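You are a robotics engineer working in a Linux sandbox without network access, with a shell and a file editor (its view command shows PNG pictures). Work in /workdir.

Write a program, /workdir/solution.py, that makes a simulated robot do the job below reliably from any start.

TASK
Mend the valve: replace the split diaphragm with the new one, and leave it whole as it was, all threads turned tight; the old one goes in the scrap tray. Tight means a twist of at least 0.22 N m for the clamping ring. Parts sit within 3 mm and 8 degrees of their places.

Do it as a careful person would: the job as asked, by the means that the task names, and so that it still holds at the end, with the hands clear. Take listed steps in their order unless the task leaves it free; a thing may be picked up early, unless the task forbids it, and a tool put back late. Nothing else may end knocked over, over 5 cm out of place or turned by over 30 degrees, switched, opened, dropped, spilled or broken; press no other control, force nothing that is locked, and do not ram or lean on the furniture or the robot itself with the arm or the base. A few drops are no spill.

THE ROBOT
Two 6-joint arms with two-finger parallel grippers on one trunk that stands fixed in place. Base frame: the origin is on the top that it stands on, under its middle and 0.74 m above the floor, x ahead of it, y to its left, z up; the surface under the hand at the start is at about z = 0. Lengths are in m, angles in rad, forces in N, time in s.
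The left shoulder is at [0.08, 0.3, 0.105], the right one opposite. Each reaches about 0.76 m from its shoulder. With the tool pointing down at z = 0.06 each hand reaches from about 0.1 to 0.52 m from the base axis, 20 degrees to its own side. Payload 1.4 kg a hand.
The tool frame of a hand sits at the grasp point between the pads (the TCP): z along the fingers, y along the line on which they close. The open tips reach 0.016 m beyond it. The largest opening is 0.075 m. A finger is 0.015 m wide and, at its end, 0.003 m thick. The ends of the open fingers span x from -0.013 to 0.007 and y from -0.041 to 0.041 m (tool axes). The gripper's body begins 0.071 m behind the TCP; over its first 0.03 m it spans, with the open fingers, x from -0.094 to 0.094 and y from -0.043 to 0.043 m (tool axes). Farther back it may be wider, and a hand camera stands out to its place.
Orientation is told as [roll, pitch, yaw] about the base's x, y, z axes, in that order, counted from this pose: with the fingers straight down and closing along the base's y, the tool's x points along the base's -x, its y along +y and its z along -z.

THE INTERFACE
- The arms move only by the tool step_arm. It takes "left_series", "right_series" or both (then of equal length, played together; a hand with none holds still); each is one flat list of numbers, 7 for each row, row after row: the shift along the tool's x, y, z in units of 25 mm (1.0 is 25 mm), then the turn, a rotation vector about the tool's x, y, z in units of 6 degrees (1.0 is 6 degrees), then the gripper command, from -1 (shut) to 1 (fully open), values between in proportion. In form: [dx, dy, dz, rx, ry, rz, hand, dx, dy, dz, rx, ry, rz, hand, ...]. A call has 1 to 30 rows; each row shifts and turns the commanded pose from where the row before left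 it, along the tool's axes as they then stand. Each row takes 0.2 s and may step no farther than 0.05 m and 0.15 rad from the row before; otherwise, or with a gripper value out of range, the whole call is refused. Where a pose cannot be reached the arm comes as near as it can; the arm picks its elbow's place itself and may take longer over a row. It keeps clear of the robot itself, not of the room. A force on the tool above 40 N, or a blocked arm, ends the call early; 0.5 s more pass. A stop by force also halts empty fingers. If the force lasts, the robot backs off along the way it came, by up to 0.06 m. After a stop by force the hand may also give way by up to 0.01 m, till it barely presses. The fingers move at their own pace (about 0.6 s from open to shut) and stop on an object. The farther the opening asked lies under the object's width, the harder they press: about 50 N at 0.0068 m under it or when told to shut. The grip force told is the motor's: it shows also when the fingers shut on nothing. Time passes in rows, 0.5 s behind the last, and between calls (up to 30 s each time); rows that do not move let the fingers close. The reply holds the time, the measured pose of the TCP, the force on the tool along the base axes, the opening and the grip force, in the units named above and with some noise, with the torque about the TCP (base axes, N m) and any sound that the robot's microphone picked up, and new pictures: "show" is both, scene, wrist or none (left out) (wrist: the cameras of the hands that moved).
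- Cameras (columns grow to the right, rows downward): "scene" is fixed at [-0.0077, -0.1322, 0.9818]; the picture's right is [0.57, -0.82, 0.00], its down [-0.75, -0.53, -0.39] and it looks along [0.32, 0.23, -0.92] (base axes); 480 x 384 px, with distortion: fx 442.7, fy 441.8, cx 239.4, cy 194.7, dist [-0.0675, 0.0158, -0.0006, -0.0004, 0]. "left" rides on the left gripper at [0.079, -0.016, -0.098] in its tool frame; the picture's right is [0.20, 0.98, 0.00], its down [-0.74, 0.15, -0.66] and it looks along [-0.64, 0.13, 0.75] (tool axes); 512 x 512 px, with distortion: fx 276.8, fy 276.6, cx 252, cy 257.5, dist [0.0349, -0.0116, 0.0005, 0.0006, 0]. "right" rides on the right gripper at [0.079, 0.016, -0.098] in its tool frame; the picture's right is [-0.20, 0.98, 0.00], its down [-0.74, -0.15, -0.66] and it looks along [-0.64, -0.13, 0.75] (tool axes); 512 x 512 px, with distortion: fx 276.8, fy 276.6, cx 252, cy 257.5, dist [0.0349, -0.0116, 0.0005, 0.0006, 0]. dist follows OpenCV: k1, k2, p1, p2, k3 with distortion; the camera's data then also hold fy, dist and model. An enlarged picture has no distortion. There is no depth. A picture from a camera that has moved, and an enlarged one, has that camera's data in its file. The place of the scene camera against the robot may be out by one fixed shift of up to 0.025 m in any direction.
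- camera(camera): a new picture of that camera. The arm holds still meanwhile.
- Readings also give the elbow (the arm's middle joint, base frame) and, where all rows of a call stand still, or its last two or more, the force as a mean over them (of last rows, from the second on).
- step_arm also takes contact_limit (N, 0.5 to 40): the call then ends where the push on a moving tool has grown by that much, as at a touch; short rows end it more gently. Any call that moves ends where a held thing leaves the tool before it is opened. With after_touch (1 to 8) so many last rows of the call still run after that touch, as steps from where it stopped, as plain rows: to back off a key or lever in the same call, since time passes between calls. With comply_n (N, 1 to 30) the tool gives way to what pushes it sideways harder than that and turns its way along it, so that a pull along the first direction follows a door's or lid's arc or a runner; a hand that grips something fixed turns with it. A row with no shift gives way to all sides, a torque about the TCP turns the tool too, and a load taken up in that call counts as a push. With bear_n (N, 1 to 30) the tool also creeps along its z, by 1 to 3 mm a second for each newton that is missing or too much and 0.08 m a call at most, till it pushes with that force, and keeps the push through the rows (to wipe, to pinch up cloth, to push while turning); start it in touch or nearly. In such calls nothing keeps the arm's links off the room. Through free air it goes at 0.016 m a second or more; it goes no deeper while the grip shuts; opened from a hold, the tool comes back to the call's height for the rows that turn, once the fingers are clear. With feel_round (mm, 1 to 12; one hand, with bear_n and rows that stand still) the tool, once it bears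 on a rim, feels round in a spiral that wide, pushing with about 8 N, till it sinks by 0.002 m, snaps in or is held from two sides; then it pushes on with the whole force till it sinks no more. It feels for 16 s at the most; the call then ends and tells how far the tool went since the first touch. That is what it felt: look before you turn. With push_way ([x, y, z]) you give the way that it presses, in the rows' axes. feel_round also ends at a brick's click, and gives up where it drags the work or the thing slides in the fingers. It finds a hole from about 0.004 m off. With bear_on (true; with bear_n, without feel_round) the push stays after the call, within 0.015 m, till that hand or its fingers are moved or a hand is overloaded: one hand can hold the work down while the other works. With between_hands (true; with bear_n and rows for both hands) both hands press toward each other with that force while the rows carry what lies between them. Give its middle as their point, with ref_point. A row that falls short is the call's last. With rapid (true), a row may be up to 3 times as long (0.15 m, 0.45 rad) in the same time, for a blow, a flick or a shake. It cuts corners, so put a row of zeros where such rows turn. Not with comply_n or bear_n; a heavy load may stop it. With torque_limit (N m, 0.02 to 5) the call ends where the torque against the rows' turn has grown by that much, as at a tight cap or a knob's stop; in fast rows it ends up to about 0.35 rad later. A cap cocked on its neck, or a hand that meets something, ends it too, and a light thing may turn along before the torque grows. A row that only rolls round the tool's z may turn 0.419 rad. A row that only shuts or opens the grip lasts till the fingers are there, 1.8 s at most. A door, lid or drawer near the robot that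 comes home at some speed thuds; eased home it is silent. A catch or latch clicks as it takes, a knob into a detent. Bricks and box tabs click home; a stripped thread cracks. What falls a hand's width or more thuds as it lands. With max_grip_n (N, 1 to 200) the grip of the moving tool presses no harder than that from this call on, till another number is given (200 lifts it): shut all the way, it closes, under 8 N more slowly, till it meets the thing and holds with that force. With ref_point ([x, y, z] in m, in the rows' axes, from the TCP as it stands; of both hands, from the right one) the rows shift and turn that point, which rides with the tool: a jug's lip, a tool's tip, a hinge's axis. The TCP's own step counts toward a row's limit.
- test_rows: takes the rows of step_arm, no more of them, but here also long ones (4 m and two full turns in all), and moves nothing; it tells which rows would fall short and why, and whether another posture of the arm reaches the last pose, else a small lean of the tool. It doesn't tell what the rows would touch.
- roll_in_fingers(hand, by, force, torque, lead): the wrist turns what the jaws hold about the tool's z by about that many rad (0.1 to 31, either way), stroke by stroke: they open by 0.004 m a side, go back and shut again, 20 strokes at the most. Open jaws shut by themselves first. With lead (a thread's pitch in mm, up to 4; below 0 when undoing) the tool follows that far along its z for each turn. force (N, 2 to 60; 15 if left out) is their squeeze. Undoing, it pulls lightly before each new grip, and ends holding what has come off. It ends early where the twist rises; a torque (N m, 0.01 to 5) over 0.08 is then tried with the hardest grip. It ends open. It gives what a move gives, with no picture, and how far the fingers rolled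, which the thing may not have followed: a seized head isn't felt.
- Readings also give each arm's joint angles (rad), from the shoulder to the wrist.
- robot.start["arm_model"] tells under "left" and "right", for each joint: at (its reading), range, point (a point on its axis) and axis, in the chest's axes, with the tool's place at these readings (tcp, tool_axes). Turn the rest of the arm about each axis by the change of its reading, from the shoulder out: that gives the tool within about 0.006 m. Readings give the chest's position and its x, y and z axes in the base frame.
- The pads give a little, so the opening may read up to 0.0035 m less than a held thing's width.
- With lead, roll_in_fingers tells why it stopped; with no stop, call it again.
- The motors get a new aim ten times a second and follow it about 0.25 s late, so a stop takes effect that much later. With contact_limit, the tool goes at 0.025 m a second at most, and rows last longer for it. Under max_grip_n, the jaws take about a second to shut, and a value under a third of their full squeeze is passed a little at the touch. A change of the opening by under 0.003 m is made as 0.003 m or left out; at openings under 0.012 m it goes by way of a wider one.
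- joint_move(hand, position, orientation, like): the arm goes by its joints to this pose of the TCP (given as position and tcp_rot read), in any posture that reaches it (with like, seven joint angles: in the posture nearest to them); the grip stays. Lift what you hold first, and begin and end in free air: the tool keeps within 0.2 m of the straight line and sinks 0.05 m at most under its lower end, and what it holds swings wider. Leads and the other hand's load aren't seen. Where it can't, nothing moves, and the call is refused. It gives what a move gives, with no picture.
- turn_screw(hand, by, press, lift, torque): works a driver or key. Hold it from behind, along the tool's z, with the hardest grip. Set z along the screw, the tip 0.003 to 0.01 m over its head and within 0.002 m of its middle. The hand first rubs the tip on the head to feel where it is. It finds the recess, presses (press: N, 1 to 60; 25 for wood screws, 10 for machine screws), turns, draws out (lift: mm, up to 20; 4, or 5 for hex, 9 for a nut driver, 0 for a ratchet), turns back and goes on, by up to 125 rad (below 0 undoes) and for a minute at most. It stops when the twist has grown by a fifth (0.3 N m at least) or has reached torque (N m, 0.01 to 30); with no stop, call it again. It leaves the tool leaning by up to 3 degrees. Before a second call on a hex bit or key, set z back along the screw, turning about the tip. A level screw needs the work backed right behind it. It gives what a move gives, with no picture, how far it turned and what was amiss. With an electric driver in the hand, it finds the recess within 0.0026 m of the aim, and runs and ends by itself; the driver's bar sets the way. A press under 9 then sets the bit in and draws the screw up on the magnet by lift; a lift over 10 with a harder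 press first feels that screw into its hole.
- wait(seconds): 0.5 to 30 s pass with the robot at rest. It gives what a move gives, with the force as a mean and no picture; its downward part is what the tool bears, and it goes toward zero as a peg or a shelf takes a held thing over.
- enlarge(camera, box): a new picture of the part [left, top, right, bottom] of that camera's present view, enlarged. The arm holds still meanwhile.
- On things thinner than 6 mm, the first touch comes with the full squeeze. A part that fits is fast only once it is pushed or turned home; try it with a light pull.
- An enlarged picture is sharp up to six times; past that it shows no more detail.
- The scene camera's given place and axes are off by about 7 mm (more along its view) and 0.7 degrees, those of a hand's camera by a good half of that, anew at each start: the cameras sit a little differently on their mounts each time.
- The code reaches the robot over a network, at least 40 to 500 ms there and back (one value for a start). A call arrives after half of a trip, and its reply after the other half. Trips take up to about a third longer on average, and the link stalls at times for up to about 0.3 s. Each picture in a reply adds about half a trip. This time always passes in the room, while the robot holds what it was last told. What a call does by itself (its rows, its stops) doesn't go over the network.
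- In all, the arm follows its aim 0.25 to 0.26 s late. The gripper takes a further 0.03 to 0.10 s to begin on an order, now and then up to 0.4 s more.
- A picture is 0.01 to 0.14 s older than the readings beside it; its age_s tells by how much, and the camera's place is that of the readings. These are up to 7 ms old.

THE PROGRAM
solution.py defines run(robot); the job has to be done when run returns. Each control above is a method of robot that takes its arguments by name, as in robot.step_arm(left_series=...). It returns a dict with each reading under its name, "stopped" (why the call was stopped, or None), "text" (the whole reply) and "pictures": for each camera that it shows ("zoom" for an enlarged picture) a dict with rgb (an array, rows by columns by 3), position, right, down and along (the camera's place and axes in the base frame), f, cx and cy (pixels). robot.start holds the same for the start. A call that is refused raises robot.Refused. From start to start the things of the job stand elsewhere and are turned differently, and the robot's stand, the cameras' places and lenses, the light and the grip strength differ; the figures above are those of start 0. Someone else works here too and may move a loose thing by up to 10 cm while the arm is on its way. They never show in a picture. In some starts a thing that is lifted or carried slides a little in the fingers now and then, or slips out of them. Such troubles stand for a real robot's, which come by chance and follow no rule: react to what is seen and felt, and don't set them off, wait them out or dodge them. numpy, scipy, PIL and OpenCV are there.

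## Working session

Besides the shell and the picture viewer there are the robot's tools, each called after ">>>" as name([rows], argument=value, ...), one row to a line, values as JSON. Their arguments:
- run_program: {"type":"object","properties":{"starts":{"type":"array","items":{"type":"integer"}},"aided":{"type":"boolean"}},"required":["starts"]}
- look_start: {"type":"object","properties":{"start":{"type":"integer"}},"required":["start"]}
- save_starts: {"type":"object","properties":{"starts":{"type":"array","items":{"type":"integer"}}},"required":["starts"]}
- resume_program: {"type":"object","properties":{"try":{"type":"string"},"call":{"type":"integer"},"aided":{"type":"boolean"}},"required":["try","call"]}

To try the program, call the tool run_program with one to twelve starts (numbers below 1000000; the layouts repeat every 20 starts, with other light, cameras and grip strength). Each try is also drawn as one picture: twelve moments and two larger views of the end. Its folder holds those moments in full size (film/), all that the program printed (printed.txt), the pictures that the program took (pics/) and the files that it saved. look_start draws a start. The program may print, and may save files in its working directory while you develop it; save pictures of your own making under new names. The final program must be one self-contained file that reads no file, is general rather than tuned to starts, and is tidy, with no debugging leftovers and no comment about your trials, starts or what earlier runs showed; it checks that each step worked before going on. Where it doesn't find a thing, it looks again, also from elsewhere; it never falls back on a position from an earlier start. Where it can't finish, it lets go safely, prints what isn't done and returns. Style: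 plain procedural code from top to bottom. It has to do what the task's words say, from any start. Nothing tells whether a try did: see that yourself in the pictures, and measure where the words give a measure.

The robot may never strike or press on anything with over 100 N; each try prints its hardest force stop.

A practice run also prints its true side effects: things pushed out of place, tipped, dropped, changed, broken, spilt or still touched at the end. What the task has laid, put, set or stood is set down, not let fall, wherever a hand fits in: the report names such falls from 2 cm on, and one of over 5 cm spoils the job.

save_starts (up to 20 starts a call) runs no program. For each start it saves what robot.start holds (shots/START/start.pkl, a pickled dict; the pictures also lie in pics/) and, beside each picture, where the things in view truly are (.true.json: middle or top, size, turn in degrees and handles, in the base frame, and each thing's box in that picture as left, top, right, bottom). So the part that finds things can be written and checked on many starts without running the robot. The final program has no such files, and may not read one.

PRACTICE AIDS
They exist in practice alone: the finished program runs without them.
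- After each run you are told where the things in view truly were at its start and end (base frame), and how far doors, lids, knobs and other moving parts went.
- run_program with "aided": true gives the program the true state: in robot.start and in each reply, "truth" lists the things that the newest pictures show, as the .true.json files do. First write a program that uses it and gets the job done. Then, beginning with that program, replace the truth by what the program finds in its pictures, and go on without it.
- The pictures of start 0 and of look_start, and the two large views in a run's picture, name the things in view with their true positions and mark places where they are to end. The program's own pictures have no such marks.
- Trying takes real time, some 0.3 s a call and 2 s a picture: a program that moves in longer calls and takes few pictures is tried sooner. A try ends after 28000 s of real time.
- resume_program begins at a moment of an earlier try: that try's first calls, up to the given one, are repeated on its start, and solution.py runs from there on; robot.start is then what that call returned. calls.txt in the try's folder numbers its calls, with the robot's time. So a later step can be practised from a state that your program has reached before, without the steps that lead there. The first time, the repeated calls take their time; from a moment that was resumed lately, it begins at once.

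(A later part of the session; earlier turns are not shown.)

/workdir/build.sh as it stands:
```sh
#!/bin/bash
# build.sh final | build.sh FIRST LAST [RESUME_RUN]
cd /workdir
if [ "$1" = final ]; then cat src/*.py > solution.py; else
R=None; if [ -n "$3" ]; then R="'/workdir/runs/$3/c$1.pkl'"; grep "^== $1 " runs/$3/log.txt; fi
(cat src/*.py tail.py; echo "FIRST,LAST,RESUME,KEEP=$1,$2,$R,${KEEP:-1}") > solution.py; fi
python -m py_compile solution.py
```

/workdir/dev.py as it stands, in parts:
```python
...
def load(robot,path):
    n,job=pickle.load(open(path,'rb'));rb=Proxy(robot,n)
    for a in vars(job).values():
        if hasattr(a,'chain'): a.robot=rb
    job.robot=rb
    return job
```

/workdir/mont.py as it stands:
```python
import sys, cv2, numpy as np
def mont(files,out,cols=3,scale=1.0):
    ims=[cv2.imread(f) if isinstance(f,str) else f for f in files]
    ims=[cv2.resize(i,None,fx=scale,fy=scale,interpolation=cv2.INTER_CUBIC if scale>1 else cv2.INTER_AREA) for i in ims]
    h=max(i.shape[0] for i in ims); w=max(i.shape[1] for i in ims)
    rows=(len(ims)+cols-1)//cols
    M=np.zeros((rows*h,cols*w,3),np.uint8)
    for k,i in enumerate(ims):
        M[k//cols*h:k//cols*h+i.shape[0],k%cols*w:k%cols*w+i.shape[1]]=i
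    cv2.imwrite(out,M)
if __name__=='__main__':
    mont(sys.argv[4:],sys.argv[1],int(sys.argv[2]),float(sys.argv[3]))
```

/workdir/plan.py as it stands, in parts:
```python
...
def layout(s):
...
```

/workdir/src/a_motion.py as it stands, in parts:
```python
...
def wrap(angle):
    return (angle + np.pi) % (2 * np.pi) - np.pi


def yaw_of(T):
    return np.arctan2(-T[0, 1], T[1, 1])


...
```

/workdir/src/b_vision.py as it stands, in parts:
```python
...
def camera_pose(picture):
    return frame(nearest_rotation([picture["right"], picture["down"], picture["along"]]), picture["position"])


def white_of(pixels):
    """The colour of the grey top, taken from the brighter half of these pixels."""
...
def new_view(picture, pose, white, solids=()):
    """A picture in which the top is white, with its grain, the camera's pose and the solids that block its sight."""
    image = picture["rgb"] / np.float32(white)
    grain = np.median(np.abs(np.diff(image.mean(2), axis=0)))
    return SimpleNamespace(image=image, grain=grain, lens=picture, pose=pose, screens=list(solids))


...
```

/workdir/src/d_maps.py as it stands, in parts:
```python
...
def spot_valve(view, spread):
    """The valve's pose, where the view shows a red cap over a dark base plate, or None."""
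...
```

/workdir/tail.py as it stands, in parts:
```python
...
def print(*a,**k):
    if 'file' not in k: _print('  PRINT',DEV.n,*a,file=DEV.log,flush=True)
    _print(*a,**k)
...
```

```bash
cd /workdir && cat src/e_look.py
```

```text
# ---------------------------------------------------------------- looking

LEANS = (0.1, 0.2, 0.0, 0.3, 0.4, -0.1)
LOOK_HEIGHT = 0.15
SEEN = 0.55                               # the share of its outline that a part has to show
FIRM = [0.003] * 3 + [0.01] * 3           # how far off a known pose may be, along and about its axes
LOOSE = [0.005] * 3 + [0.08] * 3          # and a guessed one
SURVEY = [(0.17, 0.7), (0.17, 0.05), (0.2, -0.6), (0.36, -1.0), (0.3, 0.4), (0.3, -0.3), (0.22, -1.15),
          (0.38, -0.7), (0.38, -1.25), (0.24, 1.1)]   # distance and bearing of places to look from


def new_job(robot):
    arm, picture = new_arm(robot, "left"), robot.start["pictures"]["left"]
    job = SimpleNamespace(
        arm=arm, lens=picture, white=white_of(picture["rgb"]), mount=inv(tool_pose(arm)) @ camera_pose(picture),
        bias=np.zeros(6), valve=None, tray=None, scrap=None, held=None,
        warmth=np.zeros(CELLS.shape[:2]), redness=np.zeros(CELLS.shape[:2]),
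        cap=new_part("cap", cap_model(), 0.097, 0.0251, 0.010, (0, 1.47, np.pi)),
        coil=new_part("coil", coil_model(), 0.059, 0.0374, 0.019),
        ring=new_part("ring", ring_model(), 0.039, 0.0490, 0.012),
        tube=new_part("core tube", tube_model(), 0.048, 0.0148, 0.037, (0, 1.82)),
        old=new_part("split diaphragm", diaphragm_model(ANY), 0.042, 0.0099, 0.019, (0, 2.0)),
        new=new_part("new diaphragm", diaphragm_model(BLUE), 0.042, 0.0099, 0.019, (0, 2.0)))
    job.stack = [job.old, job.tube, job.ring, job.coil, job.cap]
    job.parts = job.stack + [job.new]
    return job


def in_valve(job, part):
    return any(part is other for other in job.stack)


def seat_of(job, part):
    return job.valve @ shift(z=part.seat) @ spin(part.yaw)


def over_valve(job, T):
    return norm(T[:2, 3] - job.valve[:2, 3]) < 0.02


def upright(T):
    return tilt_of(T) < 0.6


def middle_of(part, T):
    return apply(T, part.height / 2 * UP)


def bottom_of(part, T):
    return apply(T, part.model.hull)[:, 2].min()


def top_of(part, T):
    return apply(T, part.model.hull)[:, 2].max()


def resting(part, T, point):
    """The pose T, shifted so that the part's middle is over the point and its lowest spot as high as the point."""
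    return shift(*(point - np.r_[middle_of(part, T)[:2], bottom_of(part, T)])) @ T


def loose_parts(job):
    return [part for part in job.parts if part.pose is not None and part is not job.held and not in_valve(job, part)]


def pose_of(job, part):
    """Where the part is believed to be, or None."""
    if part is job.held:
        return tool_pose(job.arm) @ part.held
    if in_valve(job, part) and job.valve is not None:
        return seat_of(job, part) @ shift(z=0.0 if part.pose is None else part.pose[2, 3] - part.seat)
    return part.pose


def screens(job, but):
    """The solids that may block the camera's sight."""
    solids = placed_solids(finger_model(job.arm.width).solids, tool_pose(job.arm), 0.001)
    if job.valve is not None and but is not BODY:
        solids += placed_solids(BODY.solids, job.valve)
    for part in job.parts:
        T = pose_of(job, part)
        if T is not None and part.model is not but:
            solids += placed_solids(part.model.solids, T, 0.003 if part is job.held else 0.0)
    return solids


def look(job, model=None, T=None, margin=0.008):
    """A view through the hand's camera: the whole of it, or enlarged round a model at T."""
    arm = job.arm
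    if T is None:
        reply = arm.robot.camera(camera=arm.hand)
    else:
        whole = new_view(job.lens, tool_pose(arm) @ job.mount, job.white)
        size = len(whole.image)
        uv = np.clip(project(whole, apply(T, model.edges[:, :3])), 0, size)
        half = np.clip(np.ptp(uv, axis=0).max() / 2 + margin * pixels_per_metre(whole, T), 50, size / 2)
        middle = np.clip((uv.min(0) + uv.max(0)) / 2, half, size - half)
        reply = arm.robot.enlarge(camera=arm.hand, box=[int(x) for x in (*(middle - half), *(middle + half))])
    picture = reply["pictures"][arm.hand if T is None else "zoom"]
    return new_view(picture, tool_pose(arm) @ job.mount, job.white, screens(job, model))


def hover(arm, point):
    """A pose within reach that has the pads at the point, or as near to it as may be."""
    distance, bearing, height = polar(arm, point)
    for back in np.arange(0, 0.4, 0.02) * np.sign(distance - 0.25):
        for lean in LEANS:
            T = hand_pose(from_polar(arm, distance - back, bearing, height), bearing, lean)
            if within_reach(arm, T):
                return T
    raise Mishap("there is no place to look from")


def reachable(arm, T):
    """The pose T, leaned about the tool's tip as little as it takes to be within reach."""
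    tip = apply(T, arm.tip)
    across = turn(polar(arm, tip)[1] * UP)[:, 1]
    for lean in (0, 0.05, -0.05, 0.1, -0.1, 0.2, -0.2, 0.3, -0.3):
        leaned = turn_about(tip, -lean * across) @ T
        if within_reach(arm, leaned, margin=0.01):
            return leaned
    raise Mishap("a pose is out of reach")


def calibrate_camera(job):
    """Find where the camera sits on the hand, by the outline of the fingers."""
    arm, fingers, spread = job.arm, finger_model(job.arm.width), [0.004] * 3 + [0.002] * 3
    for distance, bearing in SURVEY[:5]:
        move(arm, hover(arm, from_polar(arm, distance, bearing, LOOK_HEIGHT)))
        tool = tool_pose(arm)
        view = look(job, fingers, tool)
        view.screens = []
        T, share, _ = locate(view, new_model([fingers.edges], []), [shift(z=z) @ tool for z in np.arange(-3, 4) * 0.003], 0.009, spread)
        if share > 0.85:
            job.mount = inv(T) @ view.pose
            return
    raise Trouble("the hand's camera does not show the fingers clearly")


def measure_valve(job):
    """Measure where the hand stands against the valve, and take the arm's bias from that."""
    def closely(T):
        return locate(view, BODY, [T @ shift(z=z) for z in (0, -0.004, 0.004)], 0.006, FIRM, 0.001)

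    arm, view = job.arm, look(job, BODY, job.valve, 0.014)
    best = closely(job.valve)
    if best.share < 0.9:
        guesses = [job.valve @ shift(z=z) @ spin(yaw) for z in (-0.01, 0, 0.01) for yaw in np.arange(-3, 4) * 0.04]
        best = max(best, closely(locate(view, BODY, guesses, 0.025, LOOSE, 0.003).pose), key=lambda found: found.score)
    camera = inv(best.pose) @ view.pose
    q = inverse(arm, job.valve @ camera @ inv(job.mount), arm.q + arm.bias)
    if best.share < 0.65 or q is None:
        raise Mishap("the valve is not seen where it was")
    arm.bias = q - arm.q
    return arm.q.copy(), camera


def calibrate_arm(job, sightings):
    """Find the joints' bias, the camera's tilt and the valve's pose that explain the sightings best."""
    arm = job.arm

    def unpack(x):
        return x[:6], shift(*x[6:8]) @ spin(x[8]), turn_about(PAD, [*x[9:], 0]) @ job.mount

    def misfit(x):
        bias, valve, mount = unpack(x)
        errors = [difference(forward(arm, q + bias)[0], valve @ camera @ inv(mount)) / ([0.0005] * 3 + [0.003] * 3)
                  for q, camera in sightings]
        return np.r_[np.concatenate(errors), bias / ([0.015] * 3 + [0.05] * 3), x[9:] / 0.005]

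    start = np.r_[job.bias, job.valve[:2, 3], yaw_of(job.valve), 0, 0]
    job.bias, job.valve, mount = unpack(least_squares(misfit, start, x_scale=0.01, loss="soft_l1", f_scale=2).x)
    arm.bias = job.bias
    return mount


def find_valve(job):
    """Find the valve, and calibrate the arm by looking at it from several sides."""
    arm = job.arm
    scene = arm.robot.camera(camera="scene")["pictures"]["scene"]
    T = spot_valve(new_view(scene, camera_pose(scene), white_of(scene["rgb"])), [0.005, 0.005, 0.015, 0.01, 0.01, 0.05])
    places = [from_polar(arm, *place, LOOK_HEIGHT) for place in SURVEY]
    for _ in SURVEY:
        move(arm, hover(arm, places.pop(0) if T is None else apply(T, LOOK_HEIGHT * UP)))
        view, expected = look(job), T is not None
        T = spot_valve(view, [0.01, 0.01, 0.02, 0.08, 0.08, 0.05])
        if expected and T is not None:
            break
    else:
        raise Trouble("the valve was not found")
    band = np.abs(depth_inside(T, np.array([0.23, 0.17]), CELLS)) < 0.015
    job.white = job.white * white_of(200 * sample(view.image, project(view, apply(T, apply(inv(T), CELLS[band]) * [1, 1, 0]))[None])) / 200
    job.valve = shift(*T[:2, 3]) @ spin(yaw_of(T))
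    sightings = [(arm.q.copy(), inv(T) @ view.pose)]
    calibrate_arm(job, sightings)
    sightings = []
    for nearer, aside, roll, height in [(0, 0, 0, 0.15), (0, 0, 1, 0.14), (0, 0, -1, 0.14), (0.06, 0.06, 0, 0.17),
                                        (0.06, -0.06, 0, 0.17), (-0.03, 0, 0, 0.135)]:
        distance, bearing, _ = polar(arm, job.valve[:3, 3])
        T = hover(arm, from_polar(arm, distance - nearer, bearing + aside / distance, height))
        move(arm, reachable(arm, T @ turn_about(PAD, -roll * UP)))
        try:
            sightings.append(measure_valve(job))
            mount = calibrate_arm(job, sightings)
        except Mishap as mishap:
            print("calibrating:", mishap)
    if len(sightings) < 3:
        raise Trouble("the valve could not be measured")
    job.mount = mount


def map_top(job, view):
    """Note where the view shows the beige tray and the red scrap tray."""
    seen, brightness, warmth, redness = top_view(view, TRAY_FLOOR)
    job.warmth[seen] = np.where((brightness > 0.4) & (warmth < 0.14), np.clip((warmth - 0.03) / 0.02, -1, 1), -1)[seen]
    above, _, _, red_above = top_view(view, SCRAP_TOP)
    job.redness[seen & above] = np.where(np.minimum(redness, red_above) > 0.11, 1, -1)[seen & above]


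def survey(job):
    """Look over the top until the tray and the scrap tray are found."""
    arm = job.arm
    for count, place in enumerate(SURVEY):
        travel(job, hover(arm, from_polar(arm, *place, LOOK_HEIGHT)))
        view = look(job)
        map_top(job, view)
        if count >= 3:
            job.tray, job.scrap = find_rectangle(job.warmth, TRAY_SIZE), find_rectangle(job.redness, SCRAP_SIZE)
            if job.tray is not None and job.scrap is not None:
                return
    raise Trouble("the tray or the scrap tray was not found")


def platforms(job):
    """Pose, size, floor height and rim height of the valve's base plate and of the trays."""
    known = [(job.valve, PLATE_SIZE, PLATE_TOP, PLATE_TOP), (job.tray, TRAY_SIZE, TRAY_FLOOR, TRAY_TOP),
             (job.scrap, SCRAP_SIZE, TRAY_FLOOR, SCRAP_TOP)]
    return [platform for platform in known if platform[0] is not None]


def rest_poses(part, point, steepest=np.pi):
    """The poses in which a part may have come to rest on the point, free or leaning on something."""
    leaning = [tilt for tilt in np.arange(0.3, 3, 0.3) if np.abs(np.subtract(part.tilts, tilt)).min() > 0.17]
    return [resting(part, spin(yaw) @ frame(turn([tilt, 0, 0])), point) for tilt in [*part.tilts, *leaning] if tilt <= steepest
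            for yaw in np.linspace(0, 2 * np.pi, 1 + int(22 * np.sin(tilt)), endpoint=False)]


def on_floor(job, point):
    """The point's place on the top, or on the base plate or in the tray that is there."""
    floors = [floor for T, size, floor, _ in platforms(job) if depth_inside(T, size, point) > 0]
    return np.r_[point[:2], max(floors, default=0.0)]


def come_to_rest(part, T, within=np.pi):
    """The pose T, tipped about the part's middle to the nearest tilt at which it rests free, if that is within reach."""
    change = min((tilt - tilt_of(T) for tilt in part.tilts), key=abs)
    hinge = np.cross(UP, T[:3, 2]) / max(1e-6, np.sin(tilt_of(T)))
    return turn_about(middle_of(part, T), hinge * change * (abs(change) < within)) @ T


def recognise(view, part, believed, others, radius):
    """Fit a part in one of the believed poses, unless it fits clearly better in one of the others."""
    firm, loose = locate(view, part.model, believed, radius, FIRM), locate(view, part.model, others, radius, LOOSE)
    return loose if loose.score > 1.2 * firm.score + 4 else firm


def oriented(job, part, view, T):
    """The pose T of a fitted outline, turned as the part is. Only the coil looks different from each side."""
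    if part is not job.coil:
        return T
    T, upward = turn_coil(view, part.model, T)
    believed = np.sign(T[:3, 2] @ pose_of(job, part)[:3, 2])
    return T if in_valve(job, part) or upward + 2 * believed > 0 else T @ turn_about(part.height / 2 * UP, [0, np.pi, 0])


def measure_part(job, part, least=SEEN):
    """Measure a part that rests about where it is believed to be."""
    guess = come_to_rest(part, pose_of(job, part), 0.15)
    if in_valve(job, part):
        believed = [shift(z=z) @ seat_of(job, part) for z in (0, 0.003, 0.006, 0.009)]
        others, radius = rest_poses(part, believed[1][:3, 3], 0.7), 0.006
    else:
        believed, others, radius = [guess], rest_poses(part, on_floor(job, middle_of(part, guess))), 0.012
    view = look(job, part.model, guess, radius + 0.01)
    T, share, _ = recognise(view, part, believed, others, radius)
    if share < least:
        raise Mishap("it is not seen where it was")
    part.pose = oriented(job, part, view, T)
    return part.pose


def hunt(job, part):
    """Look for a part from several places round where it was last, or round the tray, and then everywhere."""
    arm, last = job.arm, job.tray[:3, 3] if part.pose is None else part.pose[:3, 3]
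    distance, bearing, _ = polar(arm, last)
    job.stack = [other for other in job.stack if other is not part]
    nearby = [(max(0.1, distance - nearer), bearing + aside / distance)
              for nearer, aside in [(0.03, 0), (0.09, 0.08), (0.09, -0.08), (-0.05, 0.08), (-0.05, -0.08), (0.13, 0)]]
    for place in nearby + SURVEY:
        part.pose = None
        travel(job, hover(arm, from_polar(arm, *place, LOOK_HEIGHT)))
        view = look(job, part.model)
        fits = [locate(view, part.model, rest_poses(part, on_floor(job, spot)), 0.015, LOOSE, 0.002) for spot in standouts(view, last)]
        for part.pose, share, _ in sorted(fits, key=lambda found: -found.score)[:4]:
            with suppress(Mishap):
                if share > 0.6:
                    return measure_part(job, part, 0.7)
    part.pose = None
    raise Trouble(f"the {part.name} was not found")


def find(job, part):
    """Go over a part and measure it, and hunt for it where it is not where it was."""
    arm = job.arm
    arm.opening = FULL_OPEN
    for _ in range(4):
        if pose_of(job, part) is not None:
            fitted = in_valve(job, part)
            travel(job, hover(arm, middle_of(part, pose_of(job, part)) + (part.height / 2 + (0.03 if fitted else 0.06)) * UP))
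            if fitted:
                measure_valve(job)
            try:
                return measure_part(job, part)
            except Mishap as mishap:
                print(f"{part.name}: {mishap}")
        hunt(job, part)
    raise Trouble(f"the {part.name} could not be measured")


def measure_held(job):
    """Measure how the held part lies in the fingers, in which it may have slid or swung."""
    arm, part = job.arm, job.held
    guess, tool = pose_of(job, part), tool_pose(arm)
    slid = [shift(z=z) @ guess for z in np.arange(-4, 2) * 0.003]
    swung = [turn_about(apply(tool, PAD), swing * tool[:3, 1]) @ T for T in slid for swing in np.arange(-4, 5) * 0.12]
    view = look(job, part.model, guess, 0.018)
    T, share, _ = recognise(view, part, slid, swung, 0.006)
    if share < SEEN or not holds(arm):
        raise Mishap("it is not seen in the fingers")
    part.held = inv(tool) @ oriented(job, part, view, T)
    arm.tip = part.held[:3, 3]
```

```bash
cd /workdir && sed -n 1,290p src/f_job.py
```

```text
# ---------------------------------------------------------------- carrying

PLUMB = np.cos(0.2)           # a part whose axis is steeper than this stands, upright or upside down


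def stack_top(job, but=None):
    return max([BODY_TOP] + [part.seat + part.height for part in job.stack if part is not but])


def obstacles(job, but=None):
    """Upright posts that stand for the things on the top: x, y, radius and height of each."""
    posts = [[*job.valve[:2, 3], 0.026, stack_top(job)]]
    posts += [[*apply(job.valve, [x, 0, 0])[:2], 0.02, 0.041] for x in (-0.052, -0.038, 0.038, 0.052)]
    for part in loose_parts(job):
        points, middle = apply(part.pose, part.model.hull), middle_of(part, part.pose)[:2]
        posts += [[*middle, norm(points[:, :2] - middle, axis=1).max(), points[:, 2].max()]] * (part is not but)
    for T, size, _, rim in platforms(job):
        posts += [[x, y, 0.003, rim] for x, y, _ in CELLS[np.abs(depth_inside(T, size, CELLS) - 0.003) < CELL / 4]]
    return np.array(posts)


def clearance(part, T, posts, floor):
    """How far the hand at T, opened for the part, keeps from the posts and, but for its fingertips, from the floor."""
    points = apply(T, hand_points(part.width + 0.018))
    beside = norm(points[:, None, :2] - posts[:, :2], axis=2) - posts[:, 2]
    return min(np.maximum(beside, points[:, 2:] - posts[:, 3] + 0.004).min(), points[16:, 2].min() - floor + 0.002)


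def clear_height(job, start, end):
    """How high the tool's tip has to be on the way between two points."""
    arm, posts = job.arm, obstacles(job)
    way = np.array([from_polar(arm, *place) for place in np.linspace(polar(arm, start), polar(arm, end), 20)])
    near = norm(way[:, None, :2] - posts[:, :2], axis=2).min(0) < 0.13
    cramped = min(polar(arm, start)[0], polar(arm, end)[0]) < 0.18
    return max(0.085 if cramped else SCRAP_TOP, *posts[near, 3], 0) + (0.025 if job.held is None else 0.015)


def raised(job, T, height):
    """The pose T, raised until the pads or what they hold, and the rest of the hand, are at that height."""
    points = np.vstack([PAD, hand_points(0.05)[16:]] + ([] if job.held is None else [apply(job.held.held, job.held.model.hull)]))
    return shift(z=max(0, height - apply(T, points)[:, 2].min())) @ T


def travel(job, T):
    """Go up as far as needed and across to T, or to the place over it where the way is clear."""
    arm = job.arm
    now = tool_pose(arm)
    height = clear_height(job, apply(now, arm.tip), apply(T, arm.tip))
    if raised(job, now, height)[2, 3] > now[2, 3] + 0.004:
        move(arm, reachable(arm, raised(job, now, height)), speed=0.08)
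    if not (over_valve(job, T) and over_valve(job, now)):
        arm.bias = job.bias
    move(arm, reachable(arm, raised(job, T, height)), speed=0.2)


def grip_pose(job, part, T, offset, lean):
    """The tool's pose for a part at T. A fallen part is taken from its top end, and a standing coil across its lug."""
    if abs(T[2, 2]) < PLUMB:
        yaw = np.arctan2(-T[1, 2], -T[0, 2])
    else:
        yaw = yaw_of(T) + part.side if part is job.coil else bearing_of(job.arm, T)
    grip = hand_pose(apply(T, (part.grip if T[2, 2] > -0.8 else part.height - part.grip) * UP), yaw + offset, lean)
    spare = apply(grip, hand_points(0)[:8])[:, 2].min() - bottom_of(part, T)
    return shift(z=max(0, 0.001 - spare)) @ grip


def grip_options(job, part, T):
    """Turns and leans of the hand, the better ones first. The hand leans as nearly as it can with a fallen part."""
    small, leans = np.array([0, -1, 1, -2, 2, -3, 3]) * 0.1, np.arange(0.9, -0.95, -0.1)
    offsets = [*small, *(small + np.pi)] if part is job.coil else [*small, *(small[1:] * 5)]
    if T[2, 2] > PLUMB:
        return [(offset, lean) for offset in offsets for lean in LEANS]
    if T[2, 2] < -PLUMB:
        return [(offset, lean) for lean in sorted(leans, key=lambda lean: -abs(lean + 0.01)) for offset in offsets]
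    return [option for offset in (0, 0.3, -0.3) for lean in sorted(leans[:14], key=lambda lean: abs(lean - tilt_of(T)))
            for option in [(offset, lean), (offset + np.pi, 0.2 - lean)]]


def choose_grip(job, part, T):
    """A turn and a lean of the hand with which it gets at the part at T, and if may be in the valve too."""
    arm, seat, posts, options = job.arm, seat_of(job, part), obstacles(job, part), []
    over_seat = shift(z=stack_top(job, part) + 0.015 - part.seat) @ seat
    for offset, lean in grip_options(job, part, T):
        grip = grip_pose(job, part, T, offset, lean)
        room = 1 if in_valve(job, part) else clearance(part, grip, posts, bottom_of(part, T))
        if room > -0.004 and within_reach(arm, grip, shift(z=0.04) @ grip):
            fits = T[2, 2] < PLUMB or within_reach(arm, *[grip_pose(job, part, place, offset * (part is job.coil), lean + slack)
                                                          for place in (seat, over_seat) for slack in (-0.04, 0.04)])
            if fits and room > 0.006:
                return offset, lean
            options.append((min(room, 0.006) + 0.003 * fits, -len(options), offset, lean))
    if not options:
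        raise Mishap("the hand cannot get at it")
    return max(options)[2:]


def between_pads(held):
    """A part's pose in the tool frame, once the pads have squared and centred it."""
    pinch = apply(held, apply(inv(held), PAD)[2] * UP)
    return shift(y=-pinch[1]) @ turn_about(pinch, np.cross([0, held[1, 2], 0], held[:3, 2])) @ held


def take(job, part):
    """Grip a part, in the valve or wherever it rests, and lift it clear."""
    arm = job.arm
    found = find(job, part)
    fitted, (offset, lean) = in_valve(job, part), choose_grip(job, part, found)
    grip = grip_pose(job, part, found, offset, lean)
    over = shift(z=top_of(part, found) + 0.018 - apply(grip, PAD)[2])
    arm.opening = part.width + (0.028 if part is job.coil and found[2, 2] < PLUMB else 0.018)
    travel(job, over @ grip)
    if fitted:
        measure_valve(job)
    move(arm, over @ grip, speed=0.06)
    T = measure_part(job, part)
    if T[:3, 2] @ found[:3, 2] < 0.9:
        raise Mishap("it rests in another way than it seemed")
    grip = grip_pose(job, part, T, offset, lean)
    settle(arm, over @ grip, 0.001)
    if descend(arm, grip, step=0.012) > 0.004:
        raise Mishap("the fingers met something on the way down")
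    settle(arm, grip, 0.0008)
    set_fingers(arm, 0)
    if not -0.004 < arm.width - part.width < (0.003 if T[2, 2] > PLUMB else 0.012):
        raise Mishap("the fingers did not close on it")
    part.held = between_pads(inv(tool_pose(arm)) @ T)
    job.held, arm.tip = part, part.held[:3, 3]
    job.stack = [other for other in job.stack if other is not part]
    lift(job, max(0.025, stack_top(job) + 0.015 - T[2, 3] if fitted else 0))
    measure_held(job)


def lift(job, height):
    """Draw the held part straight up, and pull harder if it clings."""
    arm = job.arm
    up = shift(z=height) @ tool_pose(arm)
    for more in (0, 0.01, 0.02):
        move(arm, reachable(arm, shift(z=more) @ up), speed=0.04, free=False)
        if tool_pose(arm)[2, 3] > up[2, 3] - 0.012:
            return
    let_go(job)
    raise Mishap("it does not come free")


def note_released(job, height):
    """Note that the held part has come to rest, at that height or in the valve."""
    part = job.held
    T = pose_of(job, part)
    part.pose = resting(part, come_to_rest(part, T), np.r_[middle_of(part, T)[:2], height])
    job.held, job.arm.tip = None, PAD
    if over_valve(job, T):
        job.stack.append(part)
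        part.pose[2, 3] = np.clip(height, part.seat, part.seat + 0.009)


def let_go(job):
    """Open the fingers round the held part and draw them up."""
    arm, part = job.arm, job.held
    relax(arm)
    note_released(job, bottom_of(part, pose_of(job, part)))
    set_fingers(arm, arm.width + 0.016)
    move(arm, reachable(arm, raised(job, tool_pose(arm), top_of(part, part.pose) + 0.02)), speed=0.06)


def free_spots(job):
    """Places in the tray that are clear of everything else, the roomier ones first."""
    depth = depth_inside(job.tray, TRAY_SIZE, CELLS)
    taken = cv2.morphologyEx(np.uint8((job.warmth < -0.9) & (depth > 0.015)), cv2.MORPH_OPEN, np.ones((3, 3)))
    room = cv2.distanceTransform(1 - taken, cv2.DIST_L2, 5) * CELL + 0.025
    for part in loose_parts(job):
        room = np.minimum(room, norm(CELLS[..., :2] - middle_of(part, part.pose)[:2], axis=2))
    distance = norm(CELLS[..., :2] - job.arm.points[0, :2], axis=2)
    away = norm(CELLS - job.valve[:3, 3], axis=2)
    worth = np.minimum(room, 0.085) + np.minimum(depth, 0.045) + 0.5 * np.minimum(away, 0.15) - 0.03 * away
    usable, spots = (depth > 0.03) & (room > 0.055) & (distance > 0.19) & (distance < 0.39), []
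    while usable.any():
        spots.append(CELLS[usable][worth[usable].argmax()])
        usable &= norm(CELLS - spots[-1], axis=2) > 0.03
    return [spot + TRAY_FLOOR * UP for spot in spots]


def parking_pose(job):
    """The tool's pose that sets the held part down in the tray: upright if the hand can lean that far, or else lying.

    The part is placed so that it is easy to take next time.
    """
    def free(T):
        return clearance(part, T, posts, TRAY_FLOOR) > 0.006 and within_reach(job.arm, T, shift(z=0.04) @ T)

    part, posts, spots = job.held, obstacles(job), free_spots(job)
    axis = DOWN @ part.held[:3, 2]
    tilt = np.arctan2(-axis[0], axis[2])
    leans = [np.sign(tilt) * (rest + askew) - tilt for rest in part.tilts for askew in np.arange(0, 0.3 if rest else 0.5, 0.08)]
    for lean in [lean for lean in leans if abs(lean) < 1]:
        pose = hand_pose(np.zeros(3), 0, lean) @ part.held
        handy = -yaw_of(grip_pose(job, part, pose, 0, 0)) if part is job.coil or not upright(pose) else 0
        for roll in sorted([wrap(handy), *np.arange(-2, 2.1, 0.4)], key=lambda roll: abs(wrap(roll - handy))):
            for spot in spots:
                T = resting(part, spin(polar(job.arm, spot)[1] + roll) @ pose, spot)
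                if free(T @ inv(part.held)) and (upright(T) or free(grip_pose(job, part, T, 0, 0.81))):
                    return T @ inv(part.held)
    raise Mishap("there is no room in the tray")


def park(job):
    """Set the held part down in the tray."""
    arm, part, T = job.arm, job.held, parking_pose(job)
    for _ in range(3):
        travel(job, reachable(arm, raised(job, T, 0.07)))
        map_top(job, look(job))
        measure_held(job)
        planned, T = T, parking_pose(job)
        if norm(T[:3, 3] - planned[:3, 3]) < 0.03:
            break
    set_down(job, T)
    measure_part(job, part)


def set_down(job, T):
    """Bring the tool to T, feel for the floor and let the held part go."""
    travel(job, T)
    move(job.arm, shift(z=0.018) @ T, speed=0.08)
    if descend(job.arm, T, beyond=0.016, step=0.005) > 0.011:
        raise Mishap("something is in the way")
    let_go(job)


def discard(job):
    """Set the held part down in the scrap tray, as far in as the arm reaches."""
    arm, part = job.arm, job.held
    travel(job, hover(arm, job.scrap[:3, 3] + 0.1 * UP))
    map_top(job, look(job))
    scrap = find_rectangle(job.redness, SCRAP_SIZE)
    if scrap is None:
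        survey(job)
        raise Mishap("the scrap tray was not where it had been")
    job.scrap = scrap
    measure_held(job)
    points = CELLS[depth_inside(job.scrap, SCRAP_SIZE, CELLS) > 0.036]
    distance, bearing, _ = min((polar(arm, point) for point in points), key=lambda place: abs(place[0] - 0.4))
    spot = from_polar(arm, distance, bearing, TRAY_FLOOR)
    for lean, roll in [(0.1, 0), (0.2, 0), (0.3, 0), (0.4, 0), (0.5, 0), (0.5, 1.5), (0.6, 1.5), (0.7, 1.5), (0.8, 1.5)]:
        T = resting(part, hand_pose(spot, bearing, lean, roll) @ part.held, spot) @ inv(part.held)
        if within_reach(arm, T, shift(z=0.04) @ T):
            return set_down(job, T)
    raise Trouble("the scrap tray is out of reach")


def seating_pose(job):
    """The tool's pose that has the held part on its seat: the coil turned as it was, any other part as is handy."""
    part = job.held
    seat = seat_of(job, part)
    tool = seat @ inv(part.held)
    return tool if part is job.coil else turn_about(seat[:3, 3], (bearing_of(job.arm, seat) - yaw_of(tool)) * UP) @ tool


def snap_on(arm):
    """Push the held cap down, harder and harder, until it is heard to snap."""
    for force in (12, 16, 20, 25):
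        if "snap" not in arm.heard:
            bear(arm, force)
    return "snap" in arm.heard


def put_on(job):
    """Lower the held part onto its seat in the valve. The ring stays proud on its thread, and the cap on its catch."""
    arm, part = job.arm, job.held
    entry = shift(z=stack_top(job) - part.seat + 0.005)
    proud = 0.007 if part is job.ring else 0.003 if part is job.cap else 0.0
    for x, y in [(0, 0), (0, 0), (1, 0), (-1, 0), (0, 1), (0, -1)]:
        travel(job, seating_pose(job))
        measure_held(job)
        measure_valve(job)
        T, arm.heard = shift(0.001 * x, 0.001 * y) @ seating_pose(job), ""
        move(arm, entry @ T, speed=0.04)
        settle(arm, entry @ T, 0.0005)
        if descend(arm, T, beyond=0.007) < proud + 0.003 and (part is not job.cap or snap_on(arm)):
            let_go(job)
            return check_seated(job, part, 0.007 if part is job.ring else 0.0)
        relax(arm)
    raise Mishap("it does not go onto its seat")


def check_seated(job, part, proud=0.0):
    measure_valve(job)
    off = inv(seat_of(job, part)) @ measure_part(job, part)
    if norm(off[:2, 3]) > 0.0025 or off[2, 3] > proud + 0.003 or tilt_of(off) > 0.1 or part is job.coil and abs(yaw_of(off)) > 0.09:
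        raise Mishap("it does not sit in its place")
```

```bash
cd /workdir && sed -n 290,530p src/f_job.py; cat plan.py; cat lg.sh sheet.py; nproc
```

```text
def take_off(job, part):
    """Take a part off the valve and set it down in the tray."""
    if job.held is not part:
        take(job, part)
    park(job)


def scrap_old(job):
    """Take the split diaphragm to the scrap tray, until it is seen in there."""
    for _ in range(4):
        if job.held is None and not in_valve(job, job.old):
            if depth_inside(job.scrap, SCRAP_SIZE, middle_of(job.old, find(job, job.old))) > 0.005:
                return
        if job.held is None:
            take(job, job.old)
        discard(job)
    raise Mishap("it does not stay in the scrap tray")


def install(job, part):
    """Put a part on the valve. One that has fallen, or is held the wrong way round, is first stood in the tray."""
    for _ in range(8):
        if job.held is not part:
            take(job, part)
        T = seating_pose(job)
        if T[2, 2] < -0.87 and within_reach(job.arm, T, shift(z=stack_top(job) - part.seat + 0.005) @ T, margin=0.02):
            return put_on(job)
        park(job)
    raise Mishap("it could not be stood up")


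# ---------------------------------------------------------------- the ring's thread

STROKE = 2.8
TIGHT = 0.22


def round_ring(job, roll):
    """The upright tool pose whose own axis is the ring's."""
    point = apply(job.valve, (job.ring.seat + 0.02) * UP)
    return frame(turn([0, 0, bearing_of(job.arm, job.valve) + roll]) @ DOWN, point)


def approach_ring(job):
    arm = job.arm
    arm.opening = job.ring.width + 0.014
    travel(job, hover(arm, apply(job.valve, 0.13 * UP)))
    measure_valve(job)
    move(arm, hover(arm, apply(job.valve, 0.085 * UP)), speed=0.06)
    measure_valve(job)
    if descend(arm, round_ring(job, 0), step=0.012) > 0.004:
        raise Mishap("the fingers met something on the way down")


def grip_ring(job, roll, force):
    arm = job.arm
    move(arm, round_ring(job, roll))
    settle(arm, round_ring(job, roll), 0.0008)
    set_fingers(arm, 0, force)
    if abs(arm.width - job.ring.width) > 0.003:
        raise Mishap("the fingers did not close on the ring")


def release_ring(job):
    relax(job.arm)
    set_fingers(job.arm, job.ring.width + 0.014)


def leave_ring(job):
    arm = job.arm
    move(arm, round_ring(job, 0))
    move(arm, hover(arm, apply(job.valve, 0.085 * UP)), speed=0.06)


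def twist_of(arm, readings=4):
    """The twist with which the hand turns what it holds clockwise, as a mean of several readings."""
    replies = [arm.reply] + [arm.robot.wait(seconds=0.5) for _ in range(readings - 1)]
    return np.mean([reply[arm.hand + "_wrist_torque"][2] for reply in replies])


def unscrew_ring(job):
    """Turn the ring back, until a light pull lifts it."""
    arm = job.arm
    approach_ring(job)
    for _ in range(14):
        grip_ring(job, -STROKE / 2, 200)
        move(arm, shift(z=0.002) @ tool_pose(arm) @ spin(-STROKE), free=False)
        turned = tool_pose(arm)
        move(arm, shift(z=0.0075) @ turned, speed=0.03, free=False)
        free = tool_pose(arm)[2, 3] - turned[2, 3] > 0.003
        if free:
            descend(arm, turned, beyond=0.008, step=0.005)
        release_ring(job)
        if free:
            return leave_ring(job)
    raise Mishap("the ring does not come off its thread")


def run_ring_down(job, friction):
    """Turn the ring on in a light grip, which slips when the ring comes to its seat."""
    arm = job.arm
    for _ in range(14):
        grip_ring(job, STROKE / 2, 15)
        start = shift(z=-0.004) @ tool_pose(arm)
        for angle in np.linspace(0, STROKE, 6)[1:]:
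            move(arm, start @ spin(angle), free=False)
            if twist_of(arm, 1) > friction + 0.07 and twist_of(arm) > friction + 0.09:
                return release_ring(job)
        release_ring(job)
    raise Mishap("the ring does not take to its thread")


def tighten_ring(job):
    """Run the ring down, and turn it tight in a hard grip. Where it then stands askew or too high, undo it again."""
    arm = job.arm
    if not in_valve(job, job.ring):
        install(job, job.ring)
    approach_ring(job)
    move(arm, round_ring(job, -0.5))
    friction = twist_of(arm)
    run_ring_down(job, friction)
    grip_ring(job, STROKE / 2, 200)
    for twist in np.arange(0.3, 0.9, 0.03):
        bear(arm, twist=twist)
        reached = twist_of(arm) - friction
        if reached > 1.5 * TIGHT:
            break
    release_ring(job)
    leave_ring(job)
    if reached < 1.2 * TIGHT:
        raise Mishap("the ring does not get tight")
    try:
        check_seated(job, job.ring)
    except Mishap:
        unscrew_ring(job)
        take(job, job.ring)
        raise
    print(f"The ring was turned tight with {reached:.2f} N m.")


# ---------------------------------------------------------------- the job

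def make_room(job):
    """Draw the right hand back, out of the left one's way."""
    other = new_arm(job.arm.robot, "right")
    move(other, hand_pose([0.25, -0.46, 0.125], -0.7, 0.1), speed=0.2)


def note_coil(job):
    """Note which way the coil is turned, to put it back so, and from which side the hand gets at it."""
    T = find(job, job.coil)
    job.coil.yaw = yaw_of(inv(job.valve) @ T)
    if abs(wrap(yaw_of(T) + job.coil.side - bearing_of(job.arm, T))) > 2.2:
        job.coil.side = -job.coil.side


def check_all(job):
    """Look the mended valve over, and draw the hand back."""
    arm = job.arm
    travel(job, hover(arm, apply(job.valve, LOOK_HEIGHT * UP)))
    for part in (job.coil, job.cap):
        check_seated(job, part)
    travel(job, hover(arm, from_polar(arm, 0.3, 0.2, LOOK_HEIGHT)))


def recover(job):
    """After a mishap: note a part that has slipped out, let go of what is not lifted, and get clear."""
    arm = job.arm
    relax(arm)
    if job.held is not None and not holds(arm):
        note_released(job, on_floor(job, pose_of(job, job.held)[:3, 3])[2])
    if job.held is None and arm.opening == 0:
        set_fingers(arm, arm.width + 0.016)
    if job.valve is not None:
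        travel(job, tool_pose(arm))


def attempt(job, title, step, *arguments):
    """Do a step, and do it again after a mishap."""
    for count in range(10):
        try:
            if count:
                recover(job)
            return step(job, *arguments)
        except (Mishap, job.arm.robot.Refused) as mishap:
            print(f"Trying to {title}: {mishap}")
    raise Trouble("it went wrong too often")


def give_up(job):
    """Set down what the hand holds, in the tray or else right where it is, and get clear."""
    arm = job.arm
    for _ in range(3):
        try:
            recover(job)
            if job.held is None:
                return
            park(job)
        except (Mishap, Trouble, arm.robot.Refused) as mishap:
            print("Trying to let go:", mishap)
    if job.held is not None:
        with suppress(Mishap, arm.robot.Refused):
            descend(arm, shift(z=-bottom_of(job.held, pose_of(job, job.held))) @ tool_pose(arm), beyond=0.01)
            let_go(job)


def list_steps(job):
    return [("draw the right hand back", make_room),
            ("calibrate the hand's camera", calibrate_camera),
            ("find the valve", find_valve),
            ("note how the coil is turned", note_coil),
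            ("find the trays", survey),
            ("find the new diaphragm", find, job.new),
            ("take the cap off", take_off, job.cap),
            ("take the coil off", take_off, job.coil),
            ("unscrew the ring", unscrew_ring),
            ("take the ring off", take_off, job.ring),
            ("take the core tube off", take_off, job.tube),
            ("put the split diaphragm in the scrap tray", scrap_old),
            ("put the new diaphragm in", install, job.new),
            ("put the core tube on", install, job.tube),
            ("put the ring on", install, job.ring),
            ("turn the ring tight", tighten_ring),
            ("put the coil on", install, job.coil),
            ("put the cap on", install, job.cap),
            ("look the valve over", check_all)]


def run(robot):
    job = new_job(robot)
    steps = list_steps(job)
    for done, step in enumerate(steps):
        try:
            attempt(job, *step)
        except Trouble as trouble:
            give_up(job)
            print(f"Stopped, because {trouble}. Not done: " + "; ".join(title for title, *_ in steps[done:]) + ".")
            return
    print("The valve is mended.")
from lib import *
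def layout(s):
    st=pickle.load(open(f'shots/{s}/start.pkl','rb'));job=new_job(SimpleNamespace(start=st));tr={}
    for f in glob.glob(f'shots/{s}/pics/*.true.json'):
        d=json.load(open(f));d=d if isinstance(d,list) else d.get('things',d)
        for t in d: tr[t['name']]=t
    def P(n,z=0): return shift(*tr[n]['centre'][:2],z)@spin(np.radians(tr[n]['yaw']))
    job.valve,job.tray,job.scrap=P('returned valve body'),P('valve repair tray'),P('scrap tray')
    job.new.pose=P('new diaphragm',.005) if 'new diaphragm' in tr else None
    job.warmth=np.where(depth_inside(job.tray,TRAY_SIZE,CELLS)>0,1.,-1.)
    return job
def sim_take(job,part):
    T=pose_of(job,part);o,l=choose_grip(job,part,T);g=grip_pose(job,part,T,o,l);part.held=inv(g)@T;fitted=in_valve(job,part)
    room=1 if fitted else clearance(part,g,obstacles(job,part),bottom_of(part,T))
    job.held=part;job.stack=[p for p in job.stack if p is not part]
    ok=not fitted or within_reach(job.arm,shift(z=stack_top(job)+.015-T[2,3])@g,margin=.01)
    return f'({o:.1f},{l:.1f}{"" if ok else " LEAN"}{"" if room>.006 else f" room{room*1000:.0f}"})'
def sim_release(job,T):
    job.arm.q=joints_for(job.arm,T);note_released(job,bottom_of(job.held,T@job.held.held))
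def seatable(job):
    part=job.held;T=seating_pose(job)
    return T[2,2]<-0.87 and within_reach(job.arm,T,shift(z=stack_top(job)-part.seat+.005)@T,margin=.02)
if __name__=='__main__':
  for s in range(20):
    job=layout(s);t0=time.time();out=f'{s} r={polar(job.arm,job.valve[:3,3])[0]:.2f} '
    if abs(wrap(yaw_of(job.valve)+job.coil.side-bearing_of(job.arm,job.valve)))>2.2: job.coil.side*=-1;out+='SIDE '
    try:
        for p in (job.cap,job.coil,job.ring,job.tube):
            out+=p.name[:4]+sim_take(job,p);T=parking_pose(job);sim_release(job,T);out+=f'r{job.arm.q[5]:.1f} '
        sim_take(job,job.old);job.held=None;out+='|'
        for p in (job.new,job.tube,job.ring,job.coil,job.cap):
            if p.pose is None: job.stack.append(p);continue
            for i in range(3):
                out+=p.name[:4]+sim_take(job,p)
                if seatable(job): break
                out+='REPARK';sim_release(job,parking_pose(job))
            sim_release(job,seating_pose(job))
    except Exception as e: out+=' FAIL '+repr(e)
    print(out,round(time.time()-t0,1))
#!/bin/bash
# lg.sh RUN FROM [TO] [grep -v pattern]
d=$(ls -d /workdir/runs/$1* | tail -1)
awk -v a=$2 -v b=${3:-$2} '/^== /{s=$2} s>=a&&s<=b' $d/log.txt | grep -v "^ *~\|\^\^\|${4:-zzzz}" | sed 's/  */ /g; s/\[ /[/g; s/<transfer//; s/ t=[0-9]*//' | cut -c1-${W:-150}
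import sys,glob,cv2
from mont import mont
# sheet.py RUN ids [cols scale]
d=sorted(glob.glob(f'runs/{sys.argv[1]}*'))[-1];ids=[]
for a in sys.argv[2].split(','):
    a=a.split('-');ids+=range(int(a[0]),int(a[-1])+1)
import os
mont([f for f in (f'{d}/f{i:03d}.jpg' for i in ids) if os.path.exists(f)],'v/a.png',int((sys.argv+[4])[3]),float(sys.argv[4]) if len(sys.argv)>4 else .6)
2
```

```bash
cd /workdir && cat lib.py && cat py && ./py plan.py && cat > /tmp/sv.py <<'EOF'
from lib import *
from plan import layout
for s in sorted(int(os.path.basename(d)) for d in glob.glob('shots/*')):
    st=pickle.load(open(f'shots/{s}/start.pkl','rb'));job=layout(s);out=f'{s}: '
    t0=time.time()
    sc=st['pictures']['scene'];T=spot_valve(new_view(sc,camera_pose(sc),white_of(sc['rgb'])),[0.005,0.005,0.015,0.01,0.01,0.05])
    def rep(T):
        if T is None: return 'None'
        d=inv(job.valve)@T;return f'{np.round(d[:3,3]*1000)} {np.degrees(wrap(2*yaw_of(d))/2):.1f}'
    out+=rep(T)
    p=st['pictures']['left'];T=spot_valve(new_view(p,camera_pose(p),white_of(p['rgb'])),[0.01,0.01,0.02,0.08,0.08,0.05])
    print(out,'| left',rep(T),np.round(job.valve[:2,3],2),round(time.time()-t0,1))
EOF
./py /tmp/sv.py
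```

```text
import glob,pickle,sys,os,time,json
for _f in sorted(glob.glob('/workdir/src/*.py')): exec(compile(open(_f).read(),_f,'exec'))
np.set_printoptions(precision=4,suppress=True,linewidth=200,legacy='1.25')
from mont import mont
exec(open('/workdir/draw.py').read())
def load_fit(run,k):
    d=sorted(glob.glob(f'/workdir/runs/{run}*'))[-1];e=pickle.load(open(f'{d}/f{k:03d}.pkl','rb'))
    e['view']=new_view({**e['lens'],'rgb':cv2.imdecode(e['png'],1)},e['pose'],e['white'],e['screens']);return SimpleNamespace(**e)
#!/bin/bash
cd /workdir; PYTHONPATH=/workdir:$PYTHONPATH python "$@"
0 r=0.28 cap(0.0,0.1)r0.0 coil(0.0,0.1)r0.0 ring(0.0,0.1)r0.0 core(0.0,0.1)r0.0 |new (0.0,0.1)core(0.0,0.1)ring(0.0,0.1)coil(0.0,0.1)cap(0.0,0.1) 0.7
1 r=0.28 cap(0.0,0.1)r0.0 coil(0.0,0.1)r0.0 ring(0.0,0.1)r0.0 core(0.0,0.1)r0.0 |new (0.0,0.1)core(0.0,0.1)ring(0.0,0.1)coil(0.0,0.1)cap(0.0,0.1) 0.7
2 r=0.25 cap(0.0,0.1)r0.0 coil(0.0,0.1)r0.0 ring(0.0,0.1)r0.0 core(0.0,0.1)r0.0 |new (0.0,0.1)core(0.0,0.1)ring(0.0,0.1)coil(0.0,0.1)cap(0.0,0.1) 0.7
3 r=0.30 cap(0.0,0.1)r-0.0 coil(0.0,0.1)r-0.0 ring(0.0,0.1)r-0.0 core(0.0,0.1)r-0.0 |new (0.0,0.1)core(0.0,0.1)ring(0.0,0.1)coil(0.0,0.1)cap(0.0,0.1) 0.8
4 r=0.30 cap(0.0,0.1)r0.0 coil(0.0,0.1)r0.0 ring(0.0,0.1)r0.0 core(0.0,0.1)r0.0 |new (0.0,0.1)core(0.0,0.1)ring(0.0,0.1)coil(0.0,0.1)cap(0.0,0.1) 0.7
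5 r=0.36 cap(0.0,0.1)r0.0 coil(0.0,0.1)r-0.0 ring(0.0,0.1)r0.0 core(0.0,0.1)r0.0 |new (0.0,0.1)core(0.0,0.1)ring(0.0,0.1)coil(0.0,0.1)cap(0.0,0.1) 0.8
6 r=0.26 cap(0.0,0.1)r-0.0 coil(0.0,0.1)r-0.0 ring(0.0,0.1)r-0.0 core(0.0,0.1)r-0.0 |new (0.0,0.1)core(0.0,0.1)ring(0.0,0.1)coil(0.0,0.1)cap(0.0,0.1) 0.8
7 r=0.26 cap(0.0,0.1)r-0.0 coil(0.0,0.1)r-0.0 ring(0.0,0.1)r-0.0 core(0.0,0.1)r-0.0 |new (0.0,0.1)core(0.0,0.1)ring(0.0,0.1)coil(0.0,0.1)cap(0.0,0.1) 0.8
8 r=0.37 cap(0.0,0.1)r-0.0 coil(0.0,0.2)r-0.0 ring(0.0,0.1)r-0.0 core(0.0,0.1)r-0.0 |new (0.0,0.1)core(0.0,0.1)ring(0.0,0.1)coil(0.0,0.2)cap(0.0,0.1) 0.8
9 r=0.34 cap(0.0,0.1)r-0.0 coil(0.0,0.1)r-0.0 ring(0.0,0.1)r-0.0 core(0.0,0.1)r-0.0 |new (0.0,0.1)core(0.0,0.1)ring(0.0,0.1)coil(0.0,0.1)cap(0.0,0.1) 0.7
10 r=0.27 cap(0.0,0.1)r0.0 coil(0.0,0.1)r0.0 ring(0.0,0.1)r0.0 core(0.0,0.1)r0.0 |new (0.0,0.1)core(0.0,0.1)ring(0.0,0.1)coil(0.0,0.1)cap(0.0,0.1) 0.7
11 r=0.28 cap(0.0,0.1)r-0.0 coil(0.0,0.1)r-0.0 ring(0.0,0.1)r-0.0 core(0.0,0.1)r-0.0 |new (0.0,0.1)core(0.0,0.1)ring(0.0,0.1)coil(0.0,0.1)cap(0.0,0.1) 0.7
12 r=0.30 cap(0.0,0.1)r-0.0 coil(0.0,0.1)r-0.0 ring(0.0,0.1)r-0.0 core(0.0,0.1)r-0.0 |new (0.0,0.1)core(0.0,0.1)ring(0.0,0.1)coil(0.0,0.1)cap(0.0,0.1) 0.8
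13 r=0.26 cap(0.0,0.1)r-0.0 coil(0.0,0.1)r-0.0 ring(0.0,0.1)r-0.0 core(0.0,0.1)r-0.0 |new (0.0,0.1)core(0.0,0.1)ring(0.0,0.1)coil(0.0,0.1)cap(0.0,0.1) 0.7
14 r=0.35 cap(0.0,0.1)r-0.0 coil(0.0,0.1)r-0.0 ring(0.0,0.1)r0.4 core(0.0,0.1)r-0.0 |new (-0.5,-0.1)core(0.0,0.1)ring(0.1,0.1)coil(0.0,0.1)cap(0.0,0.1) 0.9
15 r=0.30 cap(0.0,0.1)r-0.0 coil(0.0,0.1)r-0.0 ring(0.0,0.1)r-0.0 core(0.0,0.1)r-0.0 |new (0.0,0.1)core(0.0,0.1)ring(0.0,0.1)coil(0.0,0.1)cap(0.0,0.1) 0.7
16 r=0.41 cap(0.0,0.2)r0.0 coil(0.0,0.3)r0.0 ring(0.0,0.2)r0.0 core(0.0,0.2)r0.0 |new (0.0,0.1)core(0.0,0.2)ring(0.0,0.2)coil(0.0,0.3)cap(0.0,0.2) 0.9
17 r=0.28 cap(0.0,0.1)r-0.0 coil(0.0,0.1)r-0.0 ring(0.0,0.1)r-0.0 core(0.0,0.1)r-0.0 |new (0.0,0.1)core(0.0,0.1)ring(0.0,0.1)coil(0.0,0.1)cap(0.0,0.1) 0.7
18 r=0.24 cap(0.0,0.1)r0.0 coil(0.0,0.1)r0.0 ring(0.0,0.1)r0.0 core(0.0,0.1)r0.0 |new (1.0,0.0)core(0.0,0.1)ring(0.0,0.1)coil(0.0,0.1)cap(0.0,0.1) 0.8
19 r=0.35 cap(0.0,0.1)r-0.0 coil(0.0,0.1)r-0.0 ring(0.0,0.1)r0.0 core(0.0,0.1)r0.0 |new (0.0,0.1)core(0.0,0.1)ring(0.0,0.1)coil(0.0,0.1)cap(0.0,0.1) 0.7
0: [ 6.  5. 10.] 0.8 | left None [0.2  0.05] 0.6
1: [ 1. 17. 10.] 0.1 | left None [0.28 0.12] 0.7
2: None | left None [0.22 0.11] 0.3
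3: [ 2. -3. 19.] 0.8 | left None [0.29 0.11] 0.7
4: [-10.  -1.   4.] -2.0 | left [ 4. -4.  7.] -2.0 [0.34 0.2 ] 0.9
5: [-15.  -7.   3.] 0.4 | left None [0.35 0.08] 0.8
6: [ 1. -3.  0.] 1.3 | left None [0.27 0.14] 1.3
7: [ 2. -2.  1.] 0.7 | left None [0.28 0.15] 0.9
8: [-11. -13.   1.] 0.7 | left None [0.41 0.17] 1.3
9: [-14.   2.   7.] -0.6 | left None [0.24 0.01] 0.9
10: [ 5. 22.  2.] 0.9 | left None [0.2  0.07] 0.7
11: [-8. -6.  9.] 0.2 | left None [0.22 0.07] 0.9
12: [ 2. 17.  9.] -1.8 | left None [0.23 0.05] 0.7
13: [-2.  3. 10.] 0.2 | left None [0.18 0.07] 1.0
14: [14. -1. 15.] 0.7 | left None [0.34 0.1 ] 0.7
15: [-5. -2.  4.] 0.6 | left None [0.32 0.15] 1.1
16: [ 3. -3. -9.] 0.2 | left None [0.4  0.08] 0.7
17: None | left None [0.3  0.15] 0.4
18: [0. 1. 6.] -1.1 | left None [0.28 0.19] 0.7
19: [ 1. -9.  7.] 0.1 | left None [0.35 0.1 ] 0.7
```

```bash
cd /workdir && ./build.sh 0 18 && df -h /workdir | tail -1 && du -sh runs
```

```text
/dev/vda        252G  5.1G   77G   7% /
3.6G	runs
```

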